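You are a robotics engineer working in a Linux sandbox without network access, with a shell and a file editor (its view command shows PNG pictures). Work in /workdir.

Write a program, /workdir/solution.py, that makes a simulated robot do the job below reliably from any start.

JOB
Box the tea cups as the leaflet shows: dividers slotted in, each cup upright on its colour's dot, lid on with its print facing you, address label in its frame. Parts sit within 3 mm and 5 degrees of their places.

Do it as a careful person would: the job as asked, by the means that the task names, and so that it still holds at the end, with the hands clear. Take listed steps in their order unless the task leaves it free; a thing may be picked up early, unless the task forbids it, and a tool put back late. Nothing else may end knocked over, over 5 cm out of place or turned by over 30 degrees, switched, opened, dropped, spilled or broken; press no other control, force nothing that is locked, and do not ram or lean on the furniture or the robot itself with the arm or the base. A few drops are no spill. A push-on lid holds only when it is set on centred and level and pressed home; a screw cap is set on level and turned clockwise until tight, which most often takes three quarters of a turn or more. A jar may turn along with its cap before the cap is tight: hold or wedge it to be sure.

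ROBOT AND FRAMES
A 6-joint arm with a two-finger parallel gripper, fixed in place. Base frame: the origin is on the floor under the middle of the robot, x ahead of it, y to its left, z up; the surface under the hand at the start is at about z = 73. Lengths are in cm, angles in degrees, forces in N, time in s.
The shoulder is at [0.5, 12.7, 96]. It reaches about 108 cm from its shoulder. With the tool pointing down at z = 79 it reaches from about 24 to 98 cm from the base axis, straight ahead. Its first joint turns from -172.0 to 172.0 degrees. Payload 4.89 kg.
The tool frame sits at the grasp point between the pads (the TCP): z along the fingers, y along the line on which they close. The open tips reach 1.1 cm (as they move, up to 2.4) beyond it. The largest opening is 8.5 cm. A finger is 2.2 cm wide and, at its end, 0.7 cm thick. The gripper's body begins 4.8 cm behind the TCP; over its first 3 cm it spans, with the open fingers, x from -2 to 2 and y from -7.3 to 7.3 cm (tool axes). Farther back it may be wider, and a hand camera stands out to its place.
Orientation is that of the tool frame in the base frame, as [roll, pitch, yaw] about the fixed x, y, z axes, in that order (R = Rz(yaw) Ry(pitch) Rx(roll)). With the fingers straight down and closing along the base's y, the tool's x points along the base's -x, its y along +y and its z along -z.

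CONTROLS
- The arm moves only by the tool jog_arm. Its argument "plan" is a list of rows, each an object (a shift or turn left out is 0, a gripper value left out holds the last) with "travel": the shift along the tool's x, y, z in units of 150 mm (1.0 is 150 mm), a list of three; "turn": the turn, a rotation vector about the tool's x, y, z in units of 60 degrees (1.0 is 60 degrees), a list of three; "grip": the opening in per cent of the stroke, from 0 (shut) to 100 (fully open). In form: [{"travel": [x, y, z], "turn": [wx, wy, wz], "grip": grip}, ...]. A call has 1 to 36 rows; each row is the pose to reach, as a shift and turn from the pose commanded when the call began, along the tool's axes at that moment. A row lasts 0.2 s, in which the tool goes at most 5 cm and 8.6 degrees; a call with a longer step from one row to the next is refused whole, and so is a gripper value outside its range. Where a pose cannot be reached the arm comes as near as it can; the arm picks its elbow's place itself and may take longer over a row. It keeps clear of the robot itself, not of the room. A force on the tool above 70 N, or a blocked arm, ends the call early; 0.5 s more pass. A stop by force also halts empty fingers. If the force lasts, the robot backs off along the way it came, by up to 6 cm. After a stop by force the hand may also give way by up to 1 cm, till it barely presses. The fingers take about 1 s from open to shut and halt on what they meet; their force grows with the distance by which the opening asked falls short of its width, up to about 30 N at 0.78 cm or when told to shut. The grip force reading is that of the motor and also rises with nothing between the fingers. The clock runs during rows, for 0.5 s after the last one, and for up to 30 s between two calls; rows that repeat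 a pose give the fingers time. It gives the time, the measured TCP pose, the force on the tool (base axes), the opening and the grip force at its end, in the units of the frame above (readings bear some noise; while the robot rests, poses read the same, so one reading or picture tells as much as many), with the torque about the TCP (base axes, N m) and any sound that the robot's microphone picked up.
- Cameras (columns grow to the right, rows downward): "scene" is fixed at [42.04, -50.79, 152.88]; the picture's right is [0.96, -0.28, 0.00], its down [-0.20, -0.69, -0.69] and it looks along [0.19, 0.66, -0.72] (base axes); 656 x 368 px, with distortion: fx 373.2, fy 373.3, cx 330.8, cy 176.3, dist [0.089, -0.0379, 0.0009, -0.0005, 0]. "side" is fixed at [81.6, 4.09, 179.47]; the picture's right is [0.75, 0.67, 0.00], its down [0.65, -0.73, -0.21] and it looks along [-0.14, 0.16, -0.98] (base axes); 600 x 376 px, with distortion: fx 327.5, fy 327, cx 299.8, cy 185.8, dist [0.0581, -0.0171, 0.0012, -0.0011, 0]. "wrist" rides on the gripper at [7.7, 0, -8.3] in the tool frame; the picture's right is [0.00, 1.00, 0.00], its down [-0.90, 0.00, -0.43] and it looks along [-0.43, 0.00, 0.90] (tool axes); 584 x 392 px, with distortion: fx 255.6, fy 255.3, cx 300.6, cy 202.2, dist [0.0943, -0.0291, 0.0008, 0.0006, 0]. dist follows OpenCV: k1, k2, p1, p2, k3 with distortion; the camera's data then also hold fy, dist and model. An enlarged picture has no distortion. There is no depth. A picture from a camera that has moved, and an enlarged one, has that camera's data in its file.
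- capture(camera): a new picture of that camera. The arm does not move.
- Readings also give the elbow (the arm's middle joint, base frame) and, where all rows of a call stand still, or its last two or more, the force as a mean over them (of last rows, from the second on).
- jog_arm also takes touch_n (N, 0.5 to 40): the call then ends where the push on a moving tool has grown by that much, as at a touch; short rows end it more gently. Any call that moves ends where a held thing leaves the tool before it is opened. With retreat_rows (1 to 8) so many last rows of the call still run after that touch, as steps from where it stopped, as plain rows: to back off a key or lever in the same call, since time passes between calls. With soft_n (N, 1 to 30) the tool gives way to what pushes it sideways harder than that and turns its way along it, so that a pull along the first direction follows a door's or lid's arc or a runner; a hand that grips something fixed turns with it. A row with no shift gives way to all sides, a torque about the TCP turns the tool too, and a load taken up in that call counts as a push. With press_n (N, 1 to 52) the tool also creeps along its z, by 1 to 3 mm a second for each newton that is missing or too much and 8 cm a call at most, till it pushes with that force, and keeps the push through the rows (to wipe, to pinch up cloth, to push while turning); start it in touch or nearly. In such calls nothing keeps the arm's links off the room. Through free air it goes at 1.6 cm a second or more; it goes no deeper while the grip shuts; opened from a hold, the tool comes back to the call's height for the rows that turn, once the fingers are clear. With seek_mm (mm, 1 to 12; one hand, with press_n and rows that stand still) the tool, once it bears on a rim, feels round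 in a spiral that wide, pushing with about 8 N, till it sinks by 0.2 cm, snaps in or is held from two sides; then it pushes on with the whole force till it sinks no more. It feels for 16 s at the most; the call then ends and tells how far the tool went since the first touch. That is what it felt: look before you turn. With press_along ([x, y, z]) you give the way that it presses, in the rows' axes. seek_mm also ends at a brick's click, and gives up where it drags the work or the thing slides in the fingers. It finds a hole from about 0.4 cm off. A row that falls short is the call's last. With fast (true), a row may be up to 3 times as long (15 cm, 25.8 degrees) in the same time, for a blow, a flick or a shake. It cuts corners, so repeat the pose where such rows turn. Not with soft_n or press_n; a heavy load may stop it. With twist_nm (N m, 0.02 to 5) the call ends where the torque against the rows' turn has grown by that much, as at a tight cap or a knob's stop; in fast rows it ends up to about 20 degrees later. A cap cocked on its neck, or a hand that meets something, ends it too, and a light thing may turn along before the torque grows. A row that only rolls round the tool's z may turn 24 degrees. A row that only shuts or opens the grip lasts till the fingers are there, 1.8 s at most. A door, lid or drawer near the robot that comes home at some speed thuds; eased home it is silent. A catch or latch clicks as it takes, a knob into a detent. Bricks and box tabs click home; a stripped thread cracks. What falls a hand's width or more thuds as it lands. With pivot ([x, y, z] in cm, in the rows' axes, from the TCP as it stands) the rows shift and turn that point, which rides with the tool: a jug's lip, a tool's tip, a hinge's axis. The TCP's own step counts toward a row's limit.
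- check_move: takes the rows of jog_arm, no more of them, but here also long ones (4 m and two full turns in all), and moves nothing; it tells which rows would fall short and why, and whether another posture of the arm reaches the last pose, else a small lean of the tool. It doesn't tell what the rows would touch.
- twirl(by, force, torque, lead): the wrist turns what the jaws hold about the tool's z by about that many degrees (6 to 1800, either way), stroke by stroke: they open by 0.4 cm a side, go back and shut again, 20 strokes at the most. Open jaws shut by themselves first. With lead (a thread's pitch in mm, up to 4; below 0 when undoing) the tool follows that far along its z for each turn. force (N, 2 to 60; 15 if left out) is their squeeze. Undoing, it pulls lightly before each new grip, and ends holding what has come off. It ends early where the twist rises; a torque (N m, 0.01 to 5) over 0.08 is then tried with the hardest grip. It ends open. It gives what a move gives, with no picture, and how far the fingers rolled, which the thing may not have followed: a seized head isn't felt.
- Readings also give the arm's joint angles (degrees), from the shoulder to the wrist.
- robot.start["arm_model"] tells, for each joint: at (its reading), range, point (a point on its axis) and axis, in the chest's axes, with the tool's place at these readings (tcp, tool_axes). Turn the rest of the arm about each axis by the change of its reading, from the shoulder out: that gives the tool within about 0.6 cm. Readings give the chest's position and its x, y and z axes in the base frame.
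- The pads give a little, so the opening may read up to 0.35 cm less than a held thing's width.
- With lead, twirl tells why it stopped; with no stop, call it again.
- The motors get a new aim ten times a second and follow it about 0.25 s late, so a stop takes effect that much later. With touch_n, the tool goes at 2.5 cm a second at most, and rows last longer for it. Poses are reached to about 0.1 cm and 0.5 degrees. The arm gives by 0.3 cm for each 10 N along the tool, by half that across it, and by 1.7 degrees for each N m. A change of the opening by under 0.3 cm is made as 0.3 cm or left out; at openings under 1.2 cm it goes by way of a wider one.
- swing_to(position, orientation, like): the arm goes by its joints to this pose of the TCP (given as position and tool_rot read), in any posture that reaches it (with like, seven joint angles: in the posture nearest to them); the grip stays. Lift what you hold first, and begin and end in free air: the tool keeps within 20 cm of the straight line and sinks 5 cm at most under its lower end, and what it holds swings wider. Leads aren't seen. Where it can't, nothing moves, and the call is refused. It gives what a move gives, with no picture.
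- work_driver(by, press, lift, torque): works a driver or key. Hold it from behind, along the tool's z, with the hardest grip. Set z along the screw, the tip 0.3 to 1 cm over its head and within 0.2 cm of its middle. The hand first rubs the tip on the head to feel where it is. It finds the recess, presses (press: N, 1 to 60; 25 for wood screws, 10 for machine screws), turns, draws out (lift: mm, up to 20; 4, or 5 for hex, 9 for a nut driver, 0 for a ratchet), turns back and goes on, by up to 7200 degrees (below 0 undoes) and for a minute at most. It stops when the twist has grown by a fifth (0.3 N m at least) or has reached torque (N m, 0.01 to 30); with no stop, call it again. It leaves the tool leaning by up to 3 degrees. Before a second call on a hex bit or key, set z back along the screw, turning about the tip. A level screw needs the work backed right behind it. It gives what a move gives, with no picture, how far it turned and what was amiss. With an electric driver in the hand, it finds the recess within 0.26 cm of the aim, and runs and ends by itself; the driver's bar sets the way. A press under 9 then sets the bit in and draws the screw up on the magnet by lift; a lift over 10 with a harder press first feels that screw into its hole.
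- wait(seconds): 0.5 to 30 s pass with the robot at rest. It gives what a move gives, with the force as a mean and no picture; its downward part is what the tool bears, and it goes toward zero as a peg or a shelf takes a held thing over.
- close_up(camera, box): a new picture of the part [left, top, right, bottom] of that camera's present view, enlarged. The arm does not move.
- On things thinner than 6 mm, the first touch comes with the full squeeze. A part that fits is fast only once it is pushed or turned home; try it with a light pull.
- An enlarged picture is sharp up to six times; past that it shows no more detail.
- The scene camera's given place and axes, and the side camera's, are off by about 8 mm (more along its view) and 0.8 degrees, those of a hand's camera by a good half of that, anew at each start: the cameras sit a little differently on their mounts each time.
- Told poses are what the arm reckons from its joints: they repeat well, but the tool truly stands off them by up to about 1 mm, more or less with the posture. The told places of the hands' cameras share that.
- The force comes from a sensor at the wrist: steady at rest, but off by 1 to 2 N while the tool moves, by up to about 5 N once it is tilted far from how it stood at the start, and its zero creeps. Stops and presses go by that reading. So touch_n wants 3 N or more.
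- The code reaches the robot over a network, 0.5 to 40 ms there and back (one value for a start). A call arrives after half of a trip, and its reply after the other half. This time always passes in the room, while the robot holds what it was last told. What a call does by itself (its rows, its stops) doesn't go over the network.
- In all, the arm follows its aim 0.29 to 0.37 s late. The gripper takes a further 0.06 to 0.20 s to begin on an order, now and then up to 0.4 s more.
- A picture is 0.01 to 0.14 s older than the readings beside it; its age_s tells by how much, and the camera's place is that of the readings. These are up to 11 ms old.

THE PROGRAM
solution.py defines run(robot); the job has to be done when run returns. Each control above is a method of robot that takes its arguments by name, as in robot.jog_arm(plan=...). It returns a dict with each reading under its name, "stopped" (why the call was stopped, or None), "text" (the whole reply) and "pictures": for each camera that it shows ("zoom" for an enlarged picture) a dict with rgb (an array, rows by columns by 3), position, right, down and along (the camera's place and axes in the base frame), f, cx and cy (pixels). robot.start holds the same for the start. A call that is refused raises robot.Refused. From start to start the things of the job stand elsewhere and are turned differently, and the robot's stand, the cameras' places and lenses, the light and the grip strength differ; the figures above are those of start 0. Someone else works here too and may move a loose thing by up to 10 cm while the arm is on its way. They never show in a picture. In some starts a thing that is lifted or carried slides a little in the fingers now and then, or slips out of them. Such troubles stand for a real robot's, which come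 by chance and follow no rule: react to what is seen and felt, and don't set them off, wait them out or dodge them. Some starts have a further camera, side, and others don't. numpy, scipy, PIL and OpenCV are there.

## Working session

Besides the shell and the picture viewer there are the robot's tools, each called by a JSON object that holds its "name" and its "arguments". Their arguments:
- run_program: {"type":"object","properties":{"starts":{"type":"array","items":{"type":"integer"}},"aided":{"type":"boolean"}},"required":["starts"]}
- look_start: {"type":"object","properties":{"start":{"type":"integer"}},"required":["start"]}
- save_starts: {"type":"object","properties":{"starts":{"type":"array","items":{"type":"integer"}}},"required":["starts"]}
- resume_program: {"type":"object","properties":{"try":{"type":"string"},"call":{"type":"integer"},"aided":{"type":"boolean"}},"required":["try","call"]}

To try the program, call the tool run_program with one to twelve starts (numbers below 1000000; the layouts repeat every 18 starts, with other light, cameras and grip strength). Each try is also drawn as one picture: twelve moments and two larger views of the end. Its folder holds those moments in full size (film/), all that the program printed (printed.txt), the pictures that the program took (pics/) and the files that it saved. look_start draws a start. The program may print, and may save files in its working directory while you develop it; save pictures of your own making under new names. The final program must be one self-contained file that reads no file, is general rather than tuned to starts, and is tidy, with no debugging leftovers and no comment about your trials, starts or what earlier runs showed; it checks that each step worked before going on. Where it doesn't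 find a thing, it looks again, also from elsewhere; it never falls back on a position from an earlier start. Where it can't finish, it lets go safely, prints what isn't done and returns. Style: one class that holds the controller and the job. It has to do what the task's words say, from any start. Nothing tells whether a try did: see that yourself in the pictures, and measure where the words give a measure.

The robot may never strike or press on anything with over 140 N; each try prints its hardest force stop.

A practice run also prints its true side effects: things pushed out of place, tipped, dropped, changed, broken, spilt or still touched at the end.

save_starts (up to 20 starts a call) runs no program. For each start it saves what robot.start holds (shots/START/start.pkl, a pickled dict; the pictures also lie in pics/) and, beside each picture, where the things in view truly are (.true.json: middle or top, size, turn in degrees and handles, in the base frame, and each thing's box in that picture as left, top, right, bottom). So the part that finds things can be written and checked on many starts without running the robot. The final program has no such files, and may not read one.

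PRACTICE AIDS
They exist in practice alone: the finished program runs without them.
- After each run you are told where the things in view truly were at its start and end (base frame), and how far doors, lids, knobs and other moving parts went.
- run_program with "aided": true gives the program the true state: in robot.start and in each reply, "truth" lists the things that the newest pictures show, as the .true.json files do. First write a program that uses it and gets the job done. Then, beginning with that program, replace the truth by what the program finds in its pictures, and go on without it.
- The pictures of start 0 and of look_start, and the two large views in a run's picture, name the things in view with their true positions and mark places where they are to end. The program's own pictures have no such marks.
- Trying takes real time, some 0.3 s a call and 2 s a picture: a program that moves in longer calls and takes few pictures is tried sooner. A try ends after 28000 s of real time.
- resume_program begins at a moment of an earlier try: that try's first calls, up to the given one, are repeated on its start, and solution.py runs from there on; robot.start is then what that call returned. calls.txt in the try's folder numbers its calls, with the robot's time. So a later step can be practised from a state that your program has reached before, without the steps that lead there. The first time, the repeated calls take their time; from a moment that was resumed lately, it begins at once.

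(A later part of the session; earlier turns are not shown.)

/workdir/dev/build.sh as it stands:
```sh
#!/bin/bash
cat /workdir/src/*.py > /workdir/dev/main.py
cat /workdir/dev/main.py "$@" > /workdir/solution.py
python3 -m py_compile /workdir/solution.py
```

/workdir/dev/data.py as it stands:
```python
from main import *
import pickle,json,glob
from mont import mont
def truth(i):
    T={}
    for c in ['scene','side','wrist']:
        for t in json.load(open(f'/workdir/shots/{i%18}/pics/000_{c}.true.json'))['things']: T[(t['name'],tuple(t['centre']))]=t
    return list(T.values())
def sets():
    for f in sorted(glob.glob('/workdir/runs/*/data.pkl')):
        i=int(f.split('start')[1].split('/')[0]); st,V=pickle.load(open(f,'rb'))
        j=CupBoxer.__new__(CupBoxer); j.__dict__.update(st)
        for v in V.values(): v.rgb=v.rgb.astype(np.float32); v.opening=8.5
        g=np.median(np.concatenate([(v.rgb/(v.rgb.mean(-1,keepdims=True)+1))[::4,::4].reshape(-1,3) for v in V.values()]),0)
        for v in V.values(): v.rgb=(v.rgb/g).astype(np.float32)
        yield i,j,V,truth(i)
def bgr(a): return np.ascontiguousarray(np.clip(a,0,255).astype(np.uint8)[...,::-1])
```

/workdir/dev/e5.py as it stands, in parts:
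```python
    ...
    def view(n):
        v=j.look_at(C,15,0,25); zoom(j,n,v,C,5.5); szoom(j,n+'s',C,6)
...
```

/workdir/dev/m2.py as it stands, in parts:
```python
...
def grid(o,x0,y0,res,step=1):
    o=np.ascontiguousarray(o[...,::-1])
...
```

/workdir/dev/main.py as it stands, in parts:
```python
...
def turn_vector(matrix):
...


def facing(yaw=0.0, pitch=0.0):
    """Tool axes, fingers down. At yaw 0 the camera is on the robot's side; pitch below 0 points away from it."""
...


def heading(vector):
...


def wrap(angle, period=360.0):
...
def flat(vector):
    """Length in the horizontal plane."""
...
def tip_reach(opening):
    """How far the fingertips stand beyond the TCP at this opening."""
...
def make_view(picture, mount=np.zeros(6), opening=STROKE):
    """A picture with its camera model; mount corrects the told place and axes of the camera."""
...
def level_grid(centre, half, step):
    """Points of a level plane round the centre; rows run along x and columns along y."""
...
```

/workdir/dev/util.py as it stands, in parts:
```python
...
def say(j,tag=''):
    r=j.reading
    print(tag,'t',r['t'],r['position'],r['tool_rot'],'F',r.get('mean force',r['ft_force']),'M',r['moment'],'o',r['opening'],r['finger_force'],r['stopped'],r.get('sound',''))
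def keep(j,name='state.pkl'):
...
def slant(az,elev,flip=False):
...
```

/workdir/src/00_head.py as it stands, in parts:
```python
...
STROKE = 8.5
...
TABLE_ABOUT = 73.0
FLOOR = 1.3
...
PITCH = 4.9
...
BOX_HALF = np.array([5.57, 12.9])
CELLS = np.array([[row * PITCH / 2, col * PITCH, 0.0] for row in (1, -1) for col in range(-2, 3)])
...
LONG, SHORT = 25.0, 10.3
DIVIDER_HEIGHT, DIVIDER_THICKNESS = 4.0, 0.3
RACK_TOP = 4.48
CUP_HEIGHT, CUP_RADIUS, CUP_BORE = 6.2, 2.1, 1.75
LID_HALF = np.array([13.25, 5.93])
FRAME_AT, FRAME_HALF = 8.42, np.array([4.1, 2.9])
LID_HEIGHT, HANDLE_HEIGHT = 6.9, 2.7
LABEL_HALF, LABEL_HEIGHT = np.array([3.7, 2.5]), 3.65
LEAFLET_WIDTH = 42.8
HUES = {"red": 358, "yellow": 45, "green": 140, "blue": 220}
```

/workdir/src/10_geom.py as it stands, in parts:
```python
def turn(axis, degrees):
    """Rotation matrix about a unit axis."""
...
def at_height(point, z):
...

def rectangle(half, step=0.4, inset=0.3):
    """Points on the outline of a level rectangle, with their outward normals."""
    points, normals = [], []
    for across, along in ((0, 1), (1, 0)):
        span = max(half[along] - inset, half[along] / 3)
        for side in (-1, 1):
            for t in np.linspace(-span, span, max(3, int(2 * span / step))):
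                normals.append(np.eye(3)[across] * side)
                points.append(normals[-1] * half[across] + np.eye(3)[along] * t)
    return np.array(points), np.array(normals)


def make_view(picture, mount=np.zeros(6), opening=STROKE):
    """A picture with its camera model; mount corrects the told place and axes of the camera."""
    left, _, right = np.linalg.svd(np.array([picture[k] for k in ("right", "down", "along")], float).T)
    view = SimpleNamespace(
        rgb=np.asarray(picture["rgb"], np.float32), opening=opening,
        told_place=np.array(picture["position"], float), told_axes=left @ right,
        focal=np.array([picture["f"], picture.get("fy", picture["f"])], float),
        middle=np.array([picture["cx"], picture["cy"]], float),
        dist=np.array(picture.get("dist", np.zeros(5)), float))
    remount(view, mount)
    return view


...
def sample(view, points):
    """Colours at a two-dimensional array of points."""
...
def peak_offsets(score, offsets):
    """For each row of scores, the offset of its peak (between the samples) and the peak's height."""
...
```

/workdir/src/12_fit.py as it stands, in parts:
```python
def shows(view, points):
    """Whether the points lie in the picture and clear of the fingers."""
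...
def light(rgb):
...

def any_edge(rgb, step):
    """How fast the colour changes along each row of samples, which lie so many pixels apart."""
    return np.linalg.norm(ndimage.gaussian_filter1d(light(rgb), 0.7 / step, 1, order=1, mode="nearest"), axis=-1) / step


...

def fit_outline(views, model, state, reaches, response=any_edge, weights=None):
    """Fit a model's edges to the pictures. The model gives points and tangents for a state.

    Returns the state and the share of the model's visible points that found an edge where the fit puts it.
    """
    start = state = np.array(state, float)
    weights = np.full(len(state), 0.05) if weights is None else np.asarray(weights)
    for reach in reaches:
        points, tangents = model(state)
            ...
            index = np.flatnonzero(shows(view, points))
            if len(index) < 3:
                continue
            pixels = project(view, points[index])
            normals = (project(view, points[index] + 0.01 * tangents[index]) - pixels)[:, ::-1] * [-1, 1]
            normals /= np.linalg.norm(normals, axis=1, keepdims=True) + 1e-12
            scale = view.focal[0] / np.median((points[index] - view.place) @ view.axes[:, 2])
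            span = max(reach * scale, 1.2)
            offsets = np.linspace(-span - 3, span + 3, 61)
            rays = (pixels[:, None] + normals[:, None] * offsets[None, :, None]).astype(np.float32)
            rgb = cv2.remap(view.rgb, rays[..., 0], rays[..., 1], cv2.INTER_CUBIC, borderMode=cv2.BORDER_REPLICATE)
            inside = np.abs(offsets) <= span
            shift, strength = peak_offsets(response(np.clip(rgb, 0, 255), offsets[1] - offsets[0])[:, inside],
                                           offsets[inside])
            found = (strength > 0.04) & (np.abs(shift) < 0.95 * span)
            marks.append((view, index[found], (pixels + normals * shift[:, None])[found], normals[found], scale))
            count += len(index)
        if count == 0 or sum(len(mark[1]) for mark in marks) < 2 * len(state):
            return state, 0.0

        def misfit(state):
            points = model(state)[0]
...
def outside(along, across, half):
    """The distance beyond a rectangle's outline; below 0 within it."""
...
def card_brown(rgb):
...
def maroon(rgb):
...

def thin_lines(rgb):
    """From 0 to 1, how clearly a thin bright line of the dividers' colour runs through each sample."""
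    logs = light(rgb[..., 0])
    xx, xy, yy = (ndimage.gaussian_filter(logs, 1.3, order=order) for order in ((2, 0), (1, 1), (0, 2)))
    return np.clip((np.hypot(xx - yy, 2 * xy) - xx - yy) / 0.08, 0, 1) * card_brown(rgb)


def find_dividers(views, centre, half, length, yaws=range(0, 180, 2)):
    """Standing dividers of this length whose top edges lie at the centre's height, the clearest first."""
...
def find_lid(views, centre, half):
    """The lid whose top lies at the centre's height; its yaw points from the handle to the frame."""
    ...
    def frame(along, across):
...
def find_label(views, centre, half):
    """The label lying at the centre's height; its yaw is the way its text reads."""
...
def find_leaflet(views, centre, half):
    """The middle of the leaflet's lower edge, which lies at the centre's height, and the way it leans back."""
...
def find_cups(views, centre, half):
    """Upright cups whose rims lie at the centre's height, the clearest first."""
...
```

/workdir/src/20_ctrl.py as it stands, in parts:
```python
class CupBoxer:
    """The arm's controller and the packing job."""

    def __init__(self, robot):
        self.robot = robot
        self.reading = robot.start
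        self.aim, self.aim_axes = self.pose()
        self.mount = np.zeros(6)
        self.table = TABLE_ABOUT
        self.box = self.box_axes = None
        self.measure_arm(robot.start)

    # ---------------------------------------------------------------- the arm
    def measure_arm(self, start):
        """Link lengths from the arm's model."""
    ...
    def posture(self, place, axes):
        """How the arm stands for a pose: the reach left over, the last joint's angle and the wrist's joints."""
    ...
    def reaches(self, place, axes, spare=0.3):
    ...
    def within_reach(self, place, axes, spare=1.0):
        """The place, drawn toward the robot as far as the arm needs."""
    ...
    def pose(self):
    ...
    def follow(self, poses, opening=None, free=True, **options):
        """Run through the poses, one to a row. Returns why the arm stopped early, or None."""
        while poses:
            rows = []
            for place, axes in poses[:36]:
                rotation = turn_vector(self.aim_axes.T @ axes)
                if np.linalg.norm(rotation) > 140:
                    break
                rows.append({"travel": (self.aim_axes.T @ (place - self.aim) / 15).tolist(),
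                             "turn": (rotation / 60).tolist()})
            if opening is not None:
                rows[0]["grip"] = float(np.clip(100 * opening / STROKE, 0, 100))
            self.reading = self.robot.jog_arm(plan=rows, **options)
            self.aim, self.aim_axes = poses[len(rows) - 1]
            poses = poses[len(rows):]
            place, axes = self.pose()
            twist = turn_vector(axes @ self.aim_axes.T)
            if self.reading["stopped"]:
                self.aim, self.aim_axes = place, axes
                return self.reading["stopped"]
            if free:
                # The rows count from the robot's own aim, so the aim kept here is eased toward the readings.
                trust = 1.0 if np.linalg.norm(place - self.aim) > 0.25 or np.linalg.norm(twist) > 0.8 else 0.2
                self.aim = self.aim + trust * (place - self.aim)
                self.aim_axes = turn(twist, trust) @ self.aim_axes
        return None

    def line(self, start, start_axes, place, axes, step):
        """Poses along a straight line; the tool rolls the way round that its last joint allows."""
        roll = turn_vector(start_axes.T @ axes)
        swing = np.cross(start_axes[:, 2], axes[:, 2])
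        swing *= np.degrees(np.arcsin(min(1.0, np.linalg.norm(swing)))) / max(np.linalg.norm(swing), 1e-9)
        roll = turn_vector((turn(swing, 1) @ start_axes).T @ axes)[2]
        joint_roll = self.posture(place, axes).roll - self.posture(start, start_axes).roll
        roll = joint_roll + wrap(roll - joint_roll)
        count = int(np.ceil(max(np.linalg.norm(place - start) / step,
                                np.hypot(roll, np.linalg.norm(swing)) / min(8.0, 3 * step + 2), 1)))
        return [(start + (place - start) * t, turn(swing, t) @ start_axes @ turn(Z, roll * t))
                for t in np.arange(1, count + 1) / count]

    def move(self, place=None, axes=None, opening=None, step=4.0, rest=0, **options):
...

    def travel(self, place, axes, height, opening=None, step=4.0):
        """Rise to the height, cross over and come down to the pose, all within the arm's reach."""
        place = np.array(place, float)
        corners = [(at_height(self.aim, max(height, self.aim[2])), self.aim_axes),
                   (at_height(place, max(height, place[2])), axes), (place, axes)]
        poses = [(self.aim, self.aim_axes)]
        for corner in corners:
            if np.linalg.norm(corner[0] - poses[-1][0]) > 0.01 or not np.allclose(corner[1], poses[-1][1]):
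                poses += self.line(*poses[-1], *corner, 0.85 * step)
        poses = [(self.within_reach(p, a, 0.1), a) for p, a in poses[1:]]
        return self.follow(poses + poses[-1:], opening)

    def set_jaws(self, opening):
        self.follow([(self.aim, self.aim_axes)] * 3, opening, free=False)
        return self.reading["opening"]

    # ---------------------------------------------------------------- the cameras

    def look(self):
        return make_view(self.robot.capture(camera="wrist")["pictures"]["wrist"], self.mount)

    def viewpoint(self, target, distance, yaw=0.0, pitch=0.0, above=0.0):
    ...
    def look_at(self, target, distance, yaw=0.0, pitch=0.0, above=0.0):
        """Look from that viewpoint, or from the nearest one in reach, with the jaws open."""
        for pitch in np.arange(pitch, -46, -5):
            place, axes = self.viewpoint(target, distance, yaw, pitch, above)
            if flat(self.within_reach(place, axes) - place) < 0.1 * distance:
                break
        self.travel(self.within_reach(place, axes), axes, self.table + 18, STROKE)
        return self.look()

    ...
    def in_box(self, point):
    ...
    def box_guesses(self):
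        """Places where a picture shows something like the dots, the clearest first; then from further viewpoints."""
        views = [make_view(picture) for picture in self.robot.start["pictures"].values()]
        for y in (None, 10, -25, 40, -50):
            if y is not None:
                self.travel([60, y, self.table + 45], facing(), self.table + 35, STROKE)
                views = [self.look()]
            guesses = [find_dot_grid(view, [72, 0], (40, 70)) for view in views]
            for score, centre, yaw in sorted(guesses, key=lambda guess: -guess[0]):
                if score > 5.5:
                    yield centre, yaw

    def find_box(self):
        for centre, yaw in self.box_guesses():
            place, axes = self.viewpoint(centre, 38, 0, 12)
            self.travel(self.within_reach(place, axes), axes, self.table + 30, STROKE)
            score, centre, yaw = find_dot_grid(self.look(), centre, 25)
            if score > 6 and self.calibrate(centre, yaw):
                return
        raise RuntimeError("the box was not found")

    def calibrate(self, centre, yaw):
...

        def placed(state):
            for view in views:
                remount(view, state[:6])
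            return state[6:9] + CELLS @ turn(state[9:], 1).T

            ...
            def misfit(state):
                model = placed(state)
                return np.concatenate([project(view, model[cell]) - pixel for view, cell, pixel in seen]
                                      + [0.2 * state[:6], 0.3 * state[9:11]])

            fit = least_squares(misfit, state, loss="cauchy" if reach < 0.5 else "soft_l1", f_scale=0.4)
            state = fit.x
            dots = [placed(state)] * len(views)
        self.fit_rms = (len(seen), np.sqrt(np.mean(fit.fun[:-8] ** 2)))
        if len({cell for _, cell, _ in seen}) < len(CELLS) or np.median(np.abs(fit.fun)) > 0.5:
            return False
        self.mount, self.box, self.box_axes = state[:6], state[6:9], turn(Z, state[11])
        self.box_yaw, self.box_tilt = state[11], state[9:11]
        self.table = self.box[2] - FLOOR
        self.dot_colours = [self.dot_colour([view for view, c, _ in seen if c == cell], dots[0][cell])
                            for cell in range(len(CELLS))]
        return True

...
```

```bash
cd /workdir && python3 - <<'EOF'
p='/workdir/src/12_fit.py'; s=open(p).read()
s=s.replace('''    return np.clip((np.hypot(xx - yy, 2 * xy) - xx - yy) / 0.08, 0, 1) * card_brown(rgb)''',
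'''    on_lid = ndimage.grey_opening(maroon(rgb), 3)
    return np.clip((np.hypot(xx - yy, 2 * xy) - xx - yy) / 0.08, 0, 1) * card_brown(rgb) * (1 - ndimage.maximum_filter(on_lid, 9))''')
s=s.replace('''def fit_outline(views''','''def falling_edge(rgb, step):
    """How fast it grows darker along each row of samples, in the weakest colour."""
    return -ndimage.gaussian_filter1d(light(rgb.min(-1)), 0.7 / step, 1, order=1, mode="nearest") / step


def gold_edge(rgb, step):
    """How fast the lid's red gives way to gold along each row of samples."""
    return ndimage.gaussian_filter1d(np.sqrt(rgb[..., 1]) / 3, 0.7 / step, 1, order=1, mode="nearest") / step


def fit_outline(views''',1)
s+='''def rectangle(half, step=0.25, inset=0.35):
    """Points on the outline of a level rectangle, with their anticlockwise tangents."""
    points, tangents = [], []
    for quarter in range(4):
        out, ahead = turn(Z, 90 * quarter)[:, :2].T
        span = half[1 - quarter % 2] - inset
        for t in np.linspace(-span, span, int(2 * span / step)):
            points.append(out * half[quarter % 2] + ahead * t)
            tangents.append(ahead)
    return np.array(points), np.array(tangents)


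def frame_outline(place, axes):
    """Both edges of the gold frame, for a lid whose top has this middle and these axes."""
    inner, outer = rectangle(FRAME_HALF - FRAME_LINE / 2), rectangle(FRAME_HALF + FRAME_LINE / 2)
    return (place + (np.concatenate([inner[0], outer[0]]) + X * FRAME_AT) @ axes.T,
            np.concatenate([inner[1], -outer[1]]) @ axes.T)


def measure_divider(view, divider):
    """The divider's place and yaw from a picture taken nearly in its plane, or None where it is not there."""
    along, across, _ = turn(Z, divider.yaw).T
    half = divider.length / 2
    ts, ss = np.arange(-half + 0.2, half - 0.1, 0.1), np.arange(-50, 51) * 0.025
    pixel = np.linalg.norm(divider.place - view.place) / view.focal[0]
    rgb = sample(view, divider.place + ts[:, None, None] * along + ss[None, :, None] * across)
    edges = np.minimum(any_edge(rgb, 0.025 / pixel), 0.3)
    tops = np.sqrt(np.roll(edges, 6, 1) * np.roll(edges, -6, 1)) * card_brown(rgb) * light(rgb[..., 0])
    ends = np.arange(-36, 37) / 2
    first, last = (grid[..., None] for grid in np.meshgrid(ends, ends, indexing="ij"))
    columns = 50 + first + (last - first) * (ts + half) / (2 * half)
    score = ndimage.map_coordinates(tops, [np.arange(len(ts)) + 0 * columns, columns], order=1).mean(-1)
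    first, last = ends[list(np.unravel_index(np.argmax(score), score.shape))] * 0.025
    yaw = divider.yaw + np.degrees((last - first) / (2 * half))
    place, along = divider.place + across * (first + last) / 2, turn(Z, yaw) @ X

    offsets = np.arange(-60, 61) * 0.025
    rays = place + along * (half + offsets[:, None]) * np.array([-1, 1])[:, None, None]
    if not shows(view, rays[:, 60]).all():
        return None
    rgb = sample(view, rays)
    brown = card_brown(rgb)
    stops = any_edge(rgb, 0.025 / pixel) * np.roll(brown, 8, 1) * (1.1 - np.roll(brown, -8, 1))
    (back, front), strength = peak_offsets(stops[:, 10:-10], offsets[10:-10])
    if strength.min() < 0.02 or abs(back + front) > 0.5:
        return None
    return SimpleNamespace(place=place + along * (front - back) / 2, yaw=yaw, length=divider.length,
                           score=score.max(), extra=back + front, strength=strength)


'''
open(p,'w').write(s)
p='/workdir/src/10_geom.py'; s=open(p).read()
a=s.index('def rectangle'); b=s.index('def make_view'); s=s[:a]+s[b:]
open(p,'w').write(s)
p='/workdir/src/00_head.py'; s=open(p).read()
s=s.replace('FRAME_AT, FRAME_HALF = 8.42, np.array([4.1, 2.9])','FRAME_AT, FRAME_HALF, FRAME_LINE = 8.42, np.array([4.1, 2.9]), 0.2')
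open(p,'w').write(s)
EOF
dev/build.sh; cd dev; cat > t6.py <<'EOF'
from data import *
f=lambda d,B:'None' if d is None else '(%.2f %.2f y%.1f s%.2f e%.2f %s)'%(*(d.place-B)[:2],d.yaw,d.score,d.extra,d.strength.round(2))
for i,j,V,T in sets():
    B=at_height(j.box,j.table)
    print(i,f(measure_divider(V['long'],SimpleNamespace(place=B+[-17.3,6.3,RACK_TOP],yaw=90.5,length=LONG)),B),*[f(measure_divider(V['short'],SimpleNamespace(place=B+[x+.15,-24.3,RACK_TOP],yaw=91,length=SHORT)),B) for x in (-5,-.5,4)])
    lid=find_lid([V['lid']],B+[-15,-25,LID_HEIGHT],(20,20))
    def model(p):
        a=turn(Z,p[2]); pl=np.array([p[0],p[1],p[3]]); return frame_outline(pl,a)
    p,sh=fit_outline([V['lid']],model,[*lid.place[:2],lid.yaw,lid.place[2]],(.6,.3,.1),gold_edge)
    o=rectangle(LID_HALF)
    def m2(q):
        o=rectangle(q[3:5]); a=turn(Z,q[2]); return np.array([q[0],q[1],p[3]])+o[0]@a.T,o[1]@a.T
    q,sh2=fit_outline([V['lid']],m2,[*p[:3],*LID_HALF],(.4,.2,.1))
    print('    lid',(p-[*B[:2],0,B[2]]).round(2),round(sh,2),'outline',(turn(Z,-p[2])[:2,:2]@(q[:2]-p[:2])).round(2),(q[2]-p[2]).round(2),q[3:].round(2),round(sh2,2))
EOF
python3 t6.py
```

```text
0 (-17.53 6.07 y89.9 s1.29 e0.00 [0.08 0.32]) (-4.99 -23.98 y89.8 s1.43 e0.01 [0.18 0.1 ]) (-0.48 -23.99 y89.8 s1.36 e0.03 [0.12 0.12]) (4.04 -24.02 y89.6 s1.51 e0.01 [0.2  0.24])Traceback (most recent call last):
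  File "/workdir/dev/t6.py", line 13, in <module>
    q,sh2=fit_outline([V['lid']],m2,[*p[:3],*LID_HALF],(.4,.2,.1))
          ~~~~~~~~~~~^^^^^^^^^^^^^^^^^^^^^^^^^^^^^^^^^^^^^^^^^^^^^
  File "/workdir/dev/main.py", line 268, in fit_outline
    fit = least_squares(misfit, state, loss="cauchy", f_scale=reach / 5, diff_step=None)
    return func(*args, **kwargs)
    result = trf(vector_fun.fun, vector_fun.jac, x0, f0, J0, lb, ub, ftol, xtol,
                 gtol, max_nfev, x_scale, loss_function, tr_solver,
                 tr_options.copy(), verbose, callback=callback_wrapped)
    return trf_no_bounds(
        fun, jac, x0, f0, J0, ftol, xtol, gtol, max_nfev, x_scale,
        loss_function, tr_solver, tr_options, verbose, callback=callback)
    f_new = fun(x_new)
    self._update_fun()
    ~~~~~~~~~~~~~~~~^^
    self.f = self.fun_wrapped(xp_copy(self.x))
             ~~~~~~~~~~~~~~~~^^^^^^^^^^^^^^^^^
    return np.atleast_1d(self.fun(x))
                         ~~~~~~~~^^^
    return self.f(x, *self.args, **self.kwargs)
           ~~~~~~^^^^^^^^^^^^^^^^^^^^^^^^^^^^^^
  File "/workdir/dev/main.py", line 264, in misfit
    points = model(state)[0]
             ~~~~~^^^^^^^
  File "/workdir/dev/t6.py", line 12, in m2
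    o=rectangle(q[3:5]); a=turn(Z,q[2]); return np.array([q[0],q[1],p[3]])+o[0]@a.T,o[1]@a.T
  File "/workdir/dev/main.py", line 452, in rectangle
    for t in np.linspace(-span, span, int(2 * span / step)):
             ~~~~~~~~~~~^^^^^^^^^^^^^^^^^^^^^^^^^^^^^^^^^^^
    raise ValueError(
        f"Number of samples, {num}, must be non-negative."
    )
ValueError: Number of samples, -1492, must be non-negative.
```

```bash
cd /workdir/dev; sed -i 's/o=rectangle(q\[3:5\]); a=turn(Z,q\[2\]); return np.array(\[q\[0\],q\[1\],p\[3\]\])+o\[0\]@a.T/a=turn(Z,q[2]); return np.array([q[0],q[1],p[3]])+(o[0]*[*(q[3:5]\/LID_HALF),1])@a.T/' t6.py; python3 t6.py 2>&1 | tail -22
```

```text
0 (-17.53 6.07 y89.9 s1.29 e0.00 [0.08 0.32]) (-4.99 -23.98 y89.8 s1.43 e0.01 [0.18 0.1 ]) (-0.48 -23.99 y89.8 s1.36 e0.03 [0.12 0.12]) (4.04 -24.02 y89.6 s1.51 e0.01 [0.2  0.24])
    lid [-17.28 -24.91 275.77   7.26] 0.76 outline [ 0.12 -0.05] -0.02 [13.07  5.84] 0.98
10 (-17.51 6.08 y89.8 s1.07 e-0.01 [0.21 0.12]) (-5.01 -23.97 y89.8 s1.20 e-0.02 [0.14 0.09]) (-0.50 -23.99 y89.9 s1.25 e0.03 [0.16 0.25]) (3.98 -24.02 y89.6 s1.21 e0.06 [0.13 0.19])
    lid [-17.36 -25.06 267.13   7.58] 0.48 outline [-0.07 -0.07] -0.01 [13.19  5.75] 0.8
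5 (-17.46 5.99 y90.1 s1.04 e-0.02 [0.39 0.18]) (-4.98 -24.01 y90.0 s1.17 e0.01 [0.15 0.13]) (-0.45 -24.01 y89.7 s1.24 e0.03 [0.12 0.25]) (4.04 -24.00 y90.0 s1.31 e0.06 [0.25 0.32])
    lid [-18.73 -26.12 269.24   7.59] 0.53 outline [-0.1  -0.01] -0.12 [13.22  5.79] 0.77
12 (-17.52 5.96 y90.4 s1.27 e0.11 [1.14 0.21]) None (-0.48 -23.93 y90.3 s1.33 e-0.00 [0.09 0.13]) (4.03 -23.86 y90.4 s1.39 e-0.16 [0.1  0.21])
    lid [-15.5  -21.64 266.14   7.65] 0.54 outline [ 0.01 -0.06] -0.25 [13.12  5.76] 0.83
13 (-17.53 6.02 y89.8 s1.06 e-0.08 [0.56 0.14]) (-5.02 -23.99 y90.1 s1.34 e0.06 [0.91 0.09]) (-0.49 -23.96 y90.0 s1.27 e0.04 [0.09 0.2 ]) (4.00 -23.98 y90.0 s1.26 e0.05 [0.11 0.27])
    lid [-15.71 -25.92 277.47   7.68] 0.52 outline [ 0.24 -0.03] 0.0 [12.85  5.74] 0.96
15 (-17.49 6.05 y89.7 s1.24 e0.05 [0.21 0.13]) (-5.00 -23.96 y89.9 s1.24 e-0.00 [0.12 0.1 ]) (-0.47 -23.99 y89.5 s1.35 e0.02 [0.11 0.19]) (4.03 -24.02 y89.6 s1.38 e0.05 [0.17 0.39])
    lid [-17.29 -23.72 264.43   7.39] 0.58 outline [ 0.16 -0.08] 0.08 [13.01  5.8 ] 1.0
17 (-17.50 6.01 y89.7 s1.18 e0.08 [0.09 0.23]) (-4.99 -23.97 y89.8 s1.32 e0.01 [0.2  0.11]) (-0.51 -23.95 y90.2 s1.32 e0.12 [0.15 0.11]) (4.01 -23.99 y89.9 s1.32 e0.05 [0.13 0.27])
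    lid [-18.63 -23.69 263.98   7.27] 0.95 outline [ 0.13 -0.05] 0.02 [13.09  5.84] 1.0
2 (-17.49 6.03 y90.2 s1.44 e0.03 [0.08 0.4 ]) (-4.93 -24.01 y89.7 s1.48 e0.05 [0.12 0.78]) (-0.43 -24.01 y90.1 s1.50 e0.03 [0.09 0.17]) (4.06 -24.00 y90.3 s1.57 e0.03 [0.26 0.35])
    lid [-15.44 -28.25 263.19   7.4 ] 0.69 outline [ 0.15 -0.12] 0.07 [13.03  5.87] 0.94
4 (-17.52 6.02 y90.1 s1.23 e-0.02 [0.24 0.19]) (-5.02 -24.03 y90.1 s1.35 e0.02 [0.5  0.12]) (-0.49 -24.01 y90.1 s1.32 e0.02 [0.12 0.27]) (3.99 -23.99 y90.3 s1.36 e0.03 [0.21 0.42])
    lid [-16.67 -29.07 104.64   7.33] 0.54 outline [0.14 0.07] -0.04 [13.05  5.83] 1.0
8 (-17.50 5.95 y90.5 s1.30 e0.06 [2.01 0.19]) (-4.97 -24.05 y90.4 s1.34 e-0.01 [0.11 0.12]) (-0.44 -23.99 y90.1 s1.43 e-0.02 [0.11 0.41]) (4.00 -24.00 y90.7 s1.55 e0.05 [0.21 0.43])
    lid [-18.11 -22.76  98.28   7.41] 0.74 outline [0.14 0.01] 0.09 [13.01  5.82] 0.99
```

```bash
cd /workdir && python3 - <<'EOF'
p='/workdir/src/12_fit.py'; s=open(p).read()
a=s.index('def any_edge'); b=s.index('def fit_outline')
s=s[:a]+'''def slope(values, step, order=1, blur=0.7):
    """A derivative along each row of samples, per pixel; the samples lie step pixels apart."""
    return ndimage.gaussian_filter1d(values, blur / step, 1, order=order, mode="nearest") / step ** order


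def any_edge(rgb, step, _scale=None):
    return np.linalg.norm(slope(light(rgb), step), axis=-1)


def rising_edge(rgb, step, _scale):
    return slope(light(rgb.max(-1)), step)


def paper_edge(rgb, step, _scale):
    return -slope(light(rgb.min(-1)), step)


def gold_line(rgb, step, scale):
    """How clearly the frame's line runs through each sample, at scale pixels to the centimetre."""
    blur = max(0.8, 0.4 * FRAME_LINE * scale)
    return -slope(np.sqrt(np.maximum(rgb[..., 1] - 0.6 * rgb[..., 2], 0) + 4) / 3, step, 2, blur) * blur ** 2


'''+s[b:]
s=s.replace("offsets = np.linspace(-span - 3, span + 3, 61)","offsets = np.linspace(-1, 1, 81) * (span + 3 + 0.15 * scale)")
s=s.replace('''response(np.clip(rgb, 0, 255), offsets[1] - offsets[0])[:, inside],
                                           offsets[inside])''','''
                response(np.clip(rgb, 0, 255), offsets[1] - offsets[0], scale)[:, inside], offsets[inside])''')
s=s.replace(", diff_step=None","")
a=s.index('def frame_outline'); b=s.index('def measure_divider')
s=s[:a]+'''def placed(outline, place, axes):
    return place + outline[0] @ axes.T, outline[1] @ axes.T


def fit_level(views, outline, thing, reaches, response):
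    """The place and yaw at which a level outline fits the pictures, starting from the thing's."""
    height = thing.place[2]
    state, share = fit_outline(views, lambda p: placed(outline, at_height(p, height), turn(Z, p[2])),
                               [*thing.place[:2], thing.yaw], reaches, response, [0.05, 0.05, 0.005])
    return SimpleNamespace(place=at_height(state, height), yaw=state[2], share=share)


def frame_outline():
    """The line of the gold frame, from the middle of the lid's top."""
    points, tangents = rectangle(FRAME_HALF)
    return points + X * FRAME_AT, tangents


def hand_points(opening):
    """Points on the hand's surface, in the tool frame."""
    half, tip = opening / 2, tip_reach(opening)
    profile = np.array([(1.1, half, tip), (1.1, half + 0.7, tip), (1.1, half + 1.3, tip - 0.8), (1.4, half + 1.3, -1.2),
                        (1.4, half + 3.2, -2.2), (2.0, max(half + 3.7, 6.2), -5.5), (2.0, 7.3, -7.8), (3.75, 3.75, -10)])
    camera = np.array([(3.75, 1.5, -9.3), (6.3, 1.5, -9.3), (8.8, 1.5, -8.2), (9.8, 1.5, -10.6), (7.3, 1.5, -11.7)])
    cable = np.array([(-2.0, 1.5, -8.2), (-5.7, 1.5, -8.2), (-5.7, 1.5, -12.0)])

    def dense(corners):
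        return np.concatenate([np.linspace(a, b, 4) for a, b in zip(corners, corners[1:])])

    return np.concatenate([dense(profile) * (x, y, 1) for x in (-1, 0, 1) for y in (-1, 1)]
                          + [dense(part) * (1, y, 1) for part in (camera, cable) for y in (-1, 0, 1)])


def pinching(yaw, elevation):
    """Tool axes that point along the yaw and down by the elevation, with one finger over the other."""
    return turn(Z, yaw) @ turn(Y, elevation - 90) @ facing(90)


'''+s[b:]
s=s.replace('''def thin_lines''','''def thin_lines''')
open(p,'w').write(s)

p='/workdir/src/20_ctrl.py'; s=open(p).read()
s=s.replace('''class CupBoxer:''','''class Trouble(Exception):
    """A step did not work."""


class CupBoxer:''')
s=s.replace('''        self.table = TABLE_ABOUT
''','''        self.balance = np.ones(3)
        self.table = TABLE_ABOUT
''')
s=s.replace('''        self.measure_arm(robot.start)
''','''        self.lid = self.label = self.leaflet = None
        self.cups, self.dividers = [], []
        self.measure_arm(robot.start)
''')
s=s.replace('''        roll = turn_vector(start_axes.T @ axes)
''','')
s=s.replace('''            if free:
                # The rows count from the robot's own aim, so the aim kept here is eased toward the readings.
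                trust = 1.0 if np.linalg.norm(place - self.aim) > 0.25 or np.linalg.norm(twist) > 0.8 else 0.2
''','''            if free and (np.linalg.norm(place - self.aim) > 0.8 or np.linalg.norm(twist) > 1.5):
                self.aim, self.aim_axes = place, axes
                return "fell short"
            if free:
                # The rows count from the robot's own aim, so the aim kept here is eased toward the readings.
                trust = 1.0 if np.linalg.norm(place - self.aim) > 0.25 or np.linalg.norm(twist) > 0.8 else 0.2
''')
a=s.index('    def travel'); b=s.index('    def set_jaws')
s=s[:a]+'''    def travel(self, place, axes, height, opening=None, step=4.0):
        """Rise to this height over the table, cross over in front of the leaflet and come down to the pose."""
        start = at_height(self.aim, max(self.table + height, self.aim[2]))
        end = at_height(place, max(self.table + height, place[2]))
        corners = [(start, self.aim_axes), (end, axes), (np.array(place, float), axes)]
        if self.box is not None and flat(end - start) > 6 and min(start[2], end[2]) < self.table + 30:
            corners[1:1] = [(point - X * max(0.0, point[0] - self.box[0] - AISLE), turned)
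                            for point, turned in corners[:2]]
        poses = [(self.aim, self.aim_axes)]
        for corner in corners:
            if np.linalg.norm(corner[0] - poses[-1][0]) > 0.01 or not np.allclose(corner[1], poses[-1][1]):
                poses += self.line(*poses[-1], *corner, 0.85 * step)
        poses = [(self.within_reach(p, a, 0.1), a) for p, a in poses[1:] or poses]
        stop = self.follow(poses + poses[-1:], opening)
        if stop:
            raise Trouble(f"a move ended early ({stop})")

'''+s[b:]
s=s.replace('''        return make_view(self.robot.capture(camera="wrist")["pictures"]["wrist"], self.mount)
''','''        picture = self.robot.capture(camera="wrist")["pictures"]["wrist"]
        view = make_view(picture, self.mount, self.reading["opening"])
        view.rgb /= self.balance
        return view
''')
s=s.replace("axes, self.table + 18, STROKE)","axes, 18, STROKE)").replace("facing(), self.table + 35, STROKE","facing(), 35, STROKE").replace("axes, self.table + 30, STROKE","axes, 30, STROKE")
s=s.replace('''        def placed(state):''','''        def layout(state):''').replace('placed(state)','layout(state)')
s=s.replace('''        self.fit_rms = (len(seen), np.sqrt(np.mean(fit.fun[:-8] ** 2)))
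''','').replace("self.box_yaw, self.box_tilt = state[11], state[9:11]","self.box_yaw = state[11]")
s=s.replace('''        self.table = self.box[2] - FLOOR
''','''        self.table = self.box[2] - FLOOR
        pixels = np.concatenate([view.rgb[::4, ::4].reshape(-1, 3) for view in views]) + 1
        self.balance = self.balance * np.median(pixels / pixels.mean(1, keepdims=True), axis=0)
''')
open(p,'w').write(s)
p='/workdir/src/00_head.py'; s=open(p).read()
s=s.replace("LEAFLET_WIDTH = 42.8","LEAFLET_WIDTH, LEAFLET_LEAN = 42.8, 60.0\nLID_SEAT, HANDLE_WIDTH = 1.2, 1.4\nAISLE = 5.0")
open(p,'w').write(s)
EOF
cat > src/30_job.py <<'EOF'
    # ---------------------------------------------------------------- the table

    def on_table(self, point):
        """A place given along the box's axes from its middle, with its height over the table."""
        return self.in_box(point) - Z * FLOOR

    def beyond_box(self, points):
        local = (np.asarray(points) - self.box) @ self.box_axes
        return outside(local[..., 0], local[..., 1], BOX_HALF)

    def survey(self, wide=False):
        """Look over the table round the box and note where the parts are."""
        xs, ys = ((-22, -3, 16), np.linspace(-40, 40, 5)) if wide else ((-14, 10), np.linspace(-30, 30, 4))
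        views = [self.look_at(self.on_table([x, y, 5]), 44 if wide else 38, 0, 8, 8)
                 for row, x in enumerate(xs) for y in ys[::(-1) ** row]]
        half = np.array([40, 56] if wide else [31, 46])
        self.cups = [cup for cup in find_cups(views, self.on_table([-2, 0, CUP_HEIGHT]), half)
                     if self.beyond_box(cup.place) > 0]
        lid = find_lid(views, self.on_table([-2, 0, LID_HEIGHT]), half + 4)
        self.lid = lid if lid.score > 1.0 and self.beyond_box(lid.place) > 0 else None
        if self.leaflet is None:
            leaflet = find_leaflet(views, self.on_table([17, 0, 0.5]), (11, 50))
            self.leaflet = leaflet if leaflet.score > 0.4 else None
        return views

    def search(self, find, name):
        """What find picks out of a survey; the second survey is a wider one."""
        for wide in (False, True):
            found = find(self.survey(wide))
            if found:
                return found
        raise Trouble(f"{name} was not found")

    def clearance(self, points, but=None):
        """For each point, about how far it is from the nearest thing on the table."""
        height = points[..., 2] - self.table
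        gaps = [height, np.maximum(self.beyond_box(points) - 0.8, height - FLOOR - CUP_HEIGHT)]
        gaps += [np.maximum(flat(points - cup.place) - CUP_RADIUS, height - CUP_HEIGHT)
                 for cup in self.cups if cup is not but]
        if self.lid:
            local = (points - self.lid.place) @ turn(Z, self.lid.yaw)
            gaps.append(np.maximum(outside(local[..., 0], local[..., 1], LID_HALF), local[..., 2]))
            gaps.append(np.maximum(outside(local[..., 0], local[..., 1], (3.1, 0.7)), local[..., 2] - HANDLE_HEIGHT))
        if self.leaflet:
            local = (points - self.leaflet.place) @ turn(Z, self.leaflet.yaw)
            over = local @ turn(Y, -LEAFLET_LEAN) @ Z
            gaps.append(np.maximum(np.abs(local[..., 1]) - LEAFLET_WIDTH / 2, over) - 0.4)
        return np.min(gaps, axis=0)

    def hand_clearance(self, place, axes, opening, but=None):
        joints = self.posture(place, axes).joints
        return min(self.clearance(place + hand_points(opening) @ axes.T, but).min(),
                   self.clearance(joints, but).min() - 6.5)

    def attempt(self, step, tries=4):
        """Run a step; after a trouble, let go, stand clear and run it again."""
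        for left in range(tries - 1, -1, -1):
            try:
                return step()
            except Trouble:
                self.stand_clear()
                if not left:
                    raise

    def lower(self, place, axes=None, force=4, step=0.4):
        """Go to the place until the tool touches. Returns how far above it the tool ends."""
        self.move(place, axes, step=step, touch_n=force, free=False)
        return self.pose()[0][2] - place[2]

    def press(self, force, rows=4):
        self.follow([(self.aim, self.aim_axes)] * rows, press_n=force, free=False)
        self.aim = at_height(self.aim, self.pose()[0][2])

    def holds(self, width):
        return width - min(0.45, width / 2) < self.reading["opening"] < width + 0.3 and self.reading["finger_force"] > 5

    def grip(self, place, axes, width, name):
        """Come down to the pose and close the jaws on a thing of this width."""
        if self.lower(place, axes, force=5, step=0.5) > 0.3:
            raise Trouble(f"the fingers met something above {name}")
        self.set_jaws(0)
        if not self.holds(width):
            raise Trouble(f"the jaws missed {name}")

    def stand_clear(self):
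        """Set down whatever is held, open the jaws and rise."""
        if self.reading["finger_force"] > 5 and self.reading["opening"] > 0.1:
            self.lower(at_height(self.aim, self.table + 3))
        self.set_jaws(min(STROKE, self.reading["opening"] + 1.2) if self.reading["finger_force"] > 5 else None)
        self.move(self.within_reach(at_height(self.aim, max(self.aim[2], self.table + 18)), self.aim_axes), step=1.5)

    # ---------------------------------------------------------------- the dividers

    def standing_dividers(self, views, length):
        centre, half = self.on_table([-4, 0, RACK_TOP]), (26, 42)
        long = [d for d in find_dividers(views, centre, half, LONG) if d.score > 0.55 and self.beyond_box(d.place) > 0]
        if length == LONG:
            return long[:1]
        found = [d for d in find_dividers(views, centre, half, SHORT) if d.score > 0.45 and self.beyond_box(d.place) > 0
                 and all(flat(d.place - other.place) > LONG / 2 for other in long)]
        return [d for k, d in enumerate(found) if all(flat(d.place - other.place) > 2 for other in found[:k])]

    def next_divider(self, length):
        if not any(divider.length == length for divider in self.dividers):
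            self.dividers = self.search(lambda views: self.standing_dividers(views, length), "a divider")
        divider = next(divider for divider in self.dividers if divider.length == length)
        self.dividers.remove(divider)
        return divider

    def slot_divider(self, length, top, yaw):
        """Fetch a divider and slide it into the grooves; its top edge is to end at top, along the yaw."""
        divider = self.next_divider(length)
        grip = np.array([0.0 if length == LONG else 2.2, 0.0, tip_reach(DIVIDER_THICKNESS) - 1.7]) * (1, 1, -1)
        side = max((wrap(divider.yaw + 90), wrap(divider.yaw - 90)), key=lambda _: 0)
        side = wrap(divider.yaw, 180)
        sides = [s for s in (side, wrap(side + 180)) if abs(self.posture(divider.place, facing(s)).roll) < 160]
        side = max(sides, key=lambda s: self.posture(divider.place + facing(s) @ grip, facing(s)).spare - 0.01 * abs(s - yaw))
        view = self.look_at(divider.place, 14 + length / 3, side, 8, 2)
        divider.yaw = side
        divider = measure_divider(view, divider)
        if divider is None:
            raise Trouble("a divider is not where it was seen")
        axes = facing(divider.yaw)
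        place = divider.place + axes @ grip
        self.travel(place + Z * 3, axes, 12, 1.8)
        self.grip(place, axes, DIVIDER_THICKNESS, "a divider")
        self.look()
        self.move(place + Z * 2.5, step=0.8)
        axes = facing(yaw)
        place = top + axes @ grip
        self.travel(place + Z * (DIVIDER_HEIGHT + 1.2), axes, 16.5, step=3)
        self.look()
        for shift, twist in ((0, 0), (0.1, 0), (-0.1, 0), (0, 0.45), (0, -0.45)):
            left = self.lower(place - Z * 0.1 + axes[:, 1] * shift, turn(Z, twist) @ axes, step=0.3)
            if left < DIVIDER_HEIGHT - 1.5:
                break
            self.move(place + Z * (DIVIDER_HEIGHT + 1.2), axes, step=0.5)
        else:
            raise Trouble("a divider does not go into its grooves")
        self.set_jaws(1.6)
        self.move(self.aim + Z * 4, step=1.5)
        self.look()

    def slot_dividers(self):
        top = FLOOR + DIVIDER_HEIGHT
        self.attempt(lambda: self.slot_divider(LONG, self.on_table([0, 0, top]), self.box_yaw + 90))
        for y in np.arange(-1.5, 2) * PITCH:
            self.attempt(lambda: self.slot_divider(SHORT, self.on_table([0, y, top]), self.box_yaw))

    # ---------------------------------------------------------------- the cups

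    def note_cups(self, view, near):
        """Bring the list of cups up to date with a picture; returns the cup nearest to a place, if one is near."""
        found = [cup for cup in find_cups([view], at_height(near, self.table + CUP_HEIGHT), 14)
                 if self.beyond_box(cup.place) > 0]
        self.cups = found + [cup for cup in self.cups if flat(cup.place - near) > 1.5
                             and all(flat(cup.place - other.place) > 3 for other in found)]
        return min((cup for cup in found if flat(cup.place - near) < 3), default=None,
                   key=lambda cup: flat(cup.place - near))

    @staticmethod
    def cup_grip(rim, axes):
        """Where the TCP goes to take the cup with this rim."""
        depth = 0.8 + 1.2 * flat(axes[:, 2])
        return rim - Z * depth - axes[:, 2] * (tip_reach(2 * CUP_RADIUS) - 1.0)

    def plan_cup_grip(self, cup):
        """The most upright tool axes that reach the cup with room round the hand."""
        best = (-np.inf, None)
        for tilt in range(0, 56, 5):
            for yaw in range(-175, 180, 10):
                for pitch in {-tilt, tilt}:
                    axes = facing(yaw, pitch)
                    place = self.cup_grip(cup.place, axes)
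                    if self.reaches(place, axes) and self.reaches(place + Z * 4, axes, 0.1):
                        room = self.hand_clearance(place, axes, CUP_OPENING, cup)
                        merit = 10 * min(room, 0.6) + min(room, 1.5) - (tilt > 0) - tilt / 30 - abs(abs(yaw) - 45) / 200
                        best = max(best, (merit, axes), key=lambda pair: pair[0])
            if best[0] > 6.5 - tilt / 30:
                break
        if best[0] < -1:
            raise Trouble(f"there is no room to take a {cup.colour} cup")
        return best[1]

    def take_cup(self, cup):
        """Look at the cup twice on the way down, and grip it. Returns its rim's place in the tool frame."""
        colour = cup.colour
        for height in (11, 4.5):
            axes = self.plan_cup_grip(cup)
            over = self.cup_grip(cup.place, axes) + (Z * 4.5 - axes[:, 2] * (height - 4.5))
            self.travel(over, axes, 15 if flat(over - self.aim) > 8 else 0, STROKE if height > 5 else CUP_OPENING)
            cup = self.note_cups(self.look(), cup.place)
            if cup is None or cup.colour != colour:
                raise Trouble(f"a {colour} cup is not where it was seen")
        place = self.cup_grip(cup.place, axes)
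        self.move(place + Z * 3.5)
        self.cups.remove(cup)
        self.grip(place, axes, 2 * CUP_RADIUS - 0.1, "a cup")
        self.look()
        return (cup.place - self.aim) @ self.aim_axes

    def put_cup(self, held, rim, axes):
        """Carry the held cup over and stand it with its rim at this place."""
        place = rim - axes @ held
        height = place[2] - rim[2] + 2 * CUP_HEIGHT + 2.6
        self.travel(at_height(place, self.table + height), axes, height, step=3)
        self.look()
        if not self.holds(2 * CUP_RADIUS - 0.1):
            raise Trouble("a cup slipped out")
        left = self.lower(place - Z * 0.3, step=0.5)
        if left > 1.0:
            raise Trouble("a cup did not go down")
        self.set_jaws(2 * CUP_RADIUS + 0.7)
        self.move(self.aim + Z * 4.5, step=1.5)
        self.look()

    def free_spot(self, near):
        """A place for a cup's rim, on clear table by the box, where the upright hand reaches."""
        spots = self.on_table(level_grid([-12, 12, CUP_HEIGHT], (3, 20), 1.0).reshape(-1, 3))
        room = self.clearance(spots - Z * 1.5)
        return spots[np.argmax(np.minimum(room, 4.6) - 0.01 * flat(spots - near))]

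    def pack_cup(self, cell):
        colour = self.dot_colours[cell]

        def cups_of_colour(_=None):
            return [cup for cup in self.cups if cup.colour == colour]

        cups = cups_of_colour() or self.search(cups_of_colour, f"a {colour} cup")
        cup = min(cups, key=lambda cup: flat(cup.place - self.arm.shoulder))
        held = self.take_cup(cup)
        if flat(self.aim_axes[:, 2]) > 0.04:
            cup.place = self.free_spot(cup.place)
            self.put_cup(held, cup.place, self.aim_axes)
            self.cups.append(cup)
            held = self.take_cup(cup)
        rim = self.in_box(CELLS[cell] + Z * CUP_HEIGHT)
        yaw = min((-45, 45), key=lambda yaw: abs(wrap(yaw - heading(-self.aim_axes[:, 0]))))
        self.put_cup(held, rim, facing(self.box_yaw + yaw))

    def pack_cups(self):
        for cell in range(len(CELLS)):
            self.attempt(lambda: self.pack_cup(cell))

    # ---------------------------------------------------------------- the lid

    def measure_lid(self, place):
        """Look at the lid whose top is near this place."""
        view = self.look_at(place, 26, 0, 12, 8)
        lid = find_lid([view], place, 24)
        if lid.score < 1.0:
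            return None
        return fit_level([view], frame_outline(), lid, (0.6, 0.3, 0.15), gold_line)

    def close_lid(self):
        lid = self.lid or self.search(lambda _: self.lid, "the lid")
        self.lid = lid = self.measure_lid(lid.place)
        if lid is None:
            raise Trouble("the lid is not where it was seen")
        axes = facing(lid.yaw + 180)
        grip = Z * (HANDLE_HEIGHT + tip_reach(HANDLE_WIDTH) - 2.0)
        self.travel(lid.place + grip + Z * 4, axes, 18, 4.5)
        self.look()
        self.grip(lid.place + grip, axes, HANDLE_WIDTH, "the lid's handle")
        self.look()
        place = self.on_table([0, 0, LID_SEAT + LID_HEIGHT]) + grip
        self.travel(place + Z * 7.6, facing(self.box_yaw + 90), place[2] + 7.6 - self.table, step=2)
        self.look()
        if self.lower(place - Z * 0.3, step=0.4) > 0.7:
            raise Trouble("the lid did not go down")
        self.press(20)
        self.set_jaws(4.5)
        self.move(self.aim + Z * 5, step=1.5)
        self.lid = self.measure_lid(place - grip)

    # ---------------------------------------------------------------- the label

    def take_label(self):
        def label_in(views):
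            label = find_label(views, self.on_table([-4, 0, LABEL_HEIGHT]), (26, 44))
            return label if label.score > 0.7 else None

        label = self.label or self.search(label_in, "the label")
        view = self.look_at(label.place, 17, 0, 20, 4)
        label = find_label([view], label.place, 12)
        label = fit_level([view], rectangle(LABEL_HALF), label, (0.3, 0.12), paper_edge)
        along = turn(Z, label.yaw) @ X
        axes = pinching(label.yaw, 45)
        place = label.place - along * (LABEL_HALF[0] - 1.7) + Z * 0.95 - axes[:, 2] * tip_reach(0)
        self.travel(place - axes[:, 2] * 3, axes, 20, 4.4)
        self.move(place, step=0.7, rest=1)
        self.look()
        self.set_jaws(0)
        self.look()
        self.move(place + Z * 5, step=0.8)
        self.look()

    def stick_label(self):
        self.take_label()
        along = turn(Z, self.lid.yaw) @ X
        middle = self.lid.place + along * FRAME_AT
        axes = pinching(self.lid.yaw, 62)
        strip, overlap = 2 * LABEL_HALF[0] / 3, 0.55

        def holding(*angles):
            hinge = middle + along * LABEL_HALF[0] + sum(turn(Z, self.lid.yaw) @ turn(Y, a) @ X * -strip for a in angles)
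            return hinge - axes[:, 2] * (tip_reach(0) + strip - overlap)

        self.travel(holding(62, 62) + Z * 0.8, axes, 24, step=3)
        for angles in ((45, 51), (30, 41), (15, 31), (0, 21), (0, 11), (0, 1)):
            self.move(holding(*angles), step=0.3, rest=1)
            self.look()
        self.follow([(self.aim - axes[:, 1] * t, axes) for t in (0, 0.2, 0.45, 0.7, 0.7, 0.7)], 1.4)
        self.look()
        self.move(self.aim - axes[:, 2] * 1.4, step=0.15, rest=1)
        self.look()
        self.move(self.aim + Z * 3, step=0.5)
        self.look_at(middle, 15, 0, 20)
        for t in (strip, 0, -strip):
            place = middle + along * t + Z * tip_reach(0)
            self.travel(place + Z * 0.6, facing(self.box_yaw), 11.5, 0)
            self.lower(place - Z * 0.5, step=0.3)
            self.press(10)
        self.look_at(middle, 15, 0, 20)

    # ---------------------------------------------------------------- the job

    def work(self):
        self.find_box()
        views = self.survey()
        self.dividers = self.standing_dividers(views, LONG) + self.standing_dividers(views, SHORT)[:4]
        self.label = find_label(views, self.on_table([-4, 0, LABEL_HEIGHT]), (26, 44))
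        self.slot_dividers()
        self.pack_cups()
        self.attempt(self.close_lid)
        self.stick_label()


def run(robot):
    CupBoxer(robot).work()
EOF
sed -i 's/^AISLE = 5.0/AISLE = 5.0\nCUP_OPENING = 6.0/' src/00_head.py
cat > dev/log.py <<'EOF'


# ---- debug harness
import pickle, sys, traceback
_n=[0]; _log=open('log.txt','w')
def _f(x):
    if isinstance(x,np.ndarray): return str(np.round(x,2).tolist()) if x.size<=4 else ('R%s'%np.round(Rotation.from_matrix(x).as_euler('xyz',degrees=True)).tolist() if x.shape==(3,3) else 'arr')
    if isinstance(x,(float,np.floating)): return '%.2f'%x
    if isinstance(x,SimpleNamespace): return 'view' if hasattr(x,'rgb') else '{'+' '.join(k+'='+_f(v) for k,v in vars(x).items())+'}'
    if isinstance(x,(list,tuple)): return '['+' '.join(map(_f,x))+']'
    if callable(x): return 'fn'
    return str(x)
def L(*a): print(*a,file=_log,flush=True)
class _Counting:
    def __init__(s,r,n0=0): s.r=r; s.start=r.start; s.Refused=r.Refused; s.n=n0
    def __getattr__(s,k):
        f=getattr(s.r,k)
        def g(**kw):
            out=f(**kw); s.n+=1
            if k=='jog_arm':
                L('    #%d'%s.n,'t',out['t'],len(kw['plan']),{a:b for a,b in kw.items() if a!='plan'} or '',out['position'],out['tool_rot'],'F',out.get('mean force',out['ft_force']),'M',out['moment'],'o',out['opening'],out['finger_force'],(out['stopped'] or '')[:110],*[l for l in out['text'].split('\n') if any(w in l for w in ('sound','heard','short','thud','click'))])
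            return out
        return g
def _wrap(name,save=False):
    f=getattr(CupBoxer,name)
    def g(s,*a,**k):
        L('>',name,*map(_f,a),'#%d'%s.robot.n)
        if save: pickle.dump({k:v for k,v in vars(s).items() if k!='robot'},open('state%d.pkl'%s.robot.n,'wb'))
        try: out=f(s,*a,**k)
        except Trouble as e:
            L('!!',name,e)
            if not getattr(e,'told',0): print('!!',name,'#%d'%s.robot.n,str(e)[:150]); e.told=1
            raise
        if out is not None and name not in('survey',): L('<',name,_f(out))
        if name=='survey': L('<',_f(s.cups),_f(s.lid),_f(s.leaflet))
        if name=='find_box': L('<',_f(s.box),_f(s.box_yaw),s.mount.round(2),s.balance.round(2),s.dot_colours)
        return out
    setattr(CupBoxer,name,g)
def _wrapf(name):
    f=globals()[name]
    def g(*a,**k):
        out=f(*a,**k); L('  =',name,_f(out)); return out
    globals()[name]=g
_look=CupBoxer.look
def look(s,*a,**k):
    v=_look(s,*a,**k); who=sys._getframe(1); 
    while who.f_code.co_name in ('look_at','<listcomp>','g'): who=who.f_back
    who=who.f_code.co_name; L('  look',who,'#%d'%s.robot.n)
    if who not in ('calibrate','find_box'):
        w=SimpleNamespace(**vars(v)); w.rgb=np.clip(v.rgb,0,255).astype(np.uint8); w.tool=s.pose(); n='v%03d_%s'%(s.robot.n,who)
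        pickle.dump(w,open(n+'.pkl','wb'))
    return v
CupBoxer.look=look
exec(open('/workdir/dev/hooks.py').read())
EOF
cat > dev/hooks.py <<'EOF'
for _k in ('slot_divider','pack_cup','close_lid','stick_label'): _wrap(_k,True)
for _k in ('find_box','survey','take_cup','put_cup','plan_cup_grip','free_spot','lower','measure_lid','take_label','stand_clear','note_cups'): _wrap(_k)
for _k in ('measure_divider','fit_level','find_label'): _wrapf(_k)
EOF
cat > dev/full.py <<'EOF'
_run=run
def run(robot): _run(_Counting(robot))
EOF
dev/build.sh dev/log.py dev/full.py; cd dev; python3 -c "
from data import *
exec(open('util.py').read())
print(np.abs(pinching(20,45)-slant(20,45,True)).max(), turn(Y,30)@X*-1)"
```

```text
2.498001805406602e-16 [-0.8660254 -0.         0.5      ]
```

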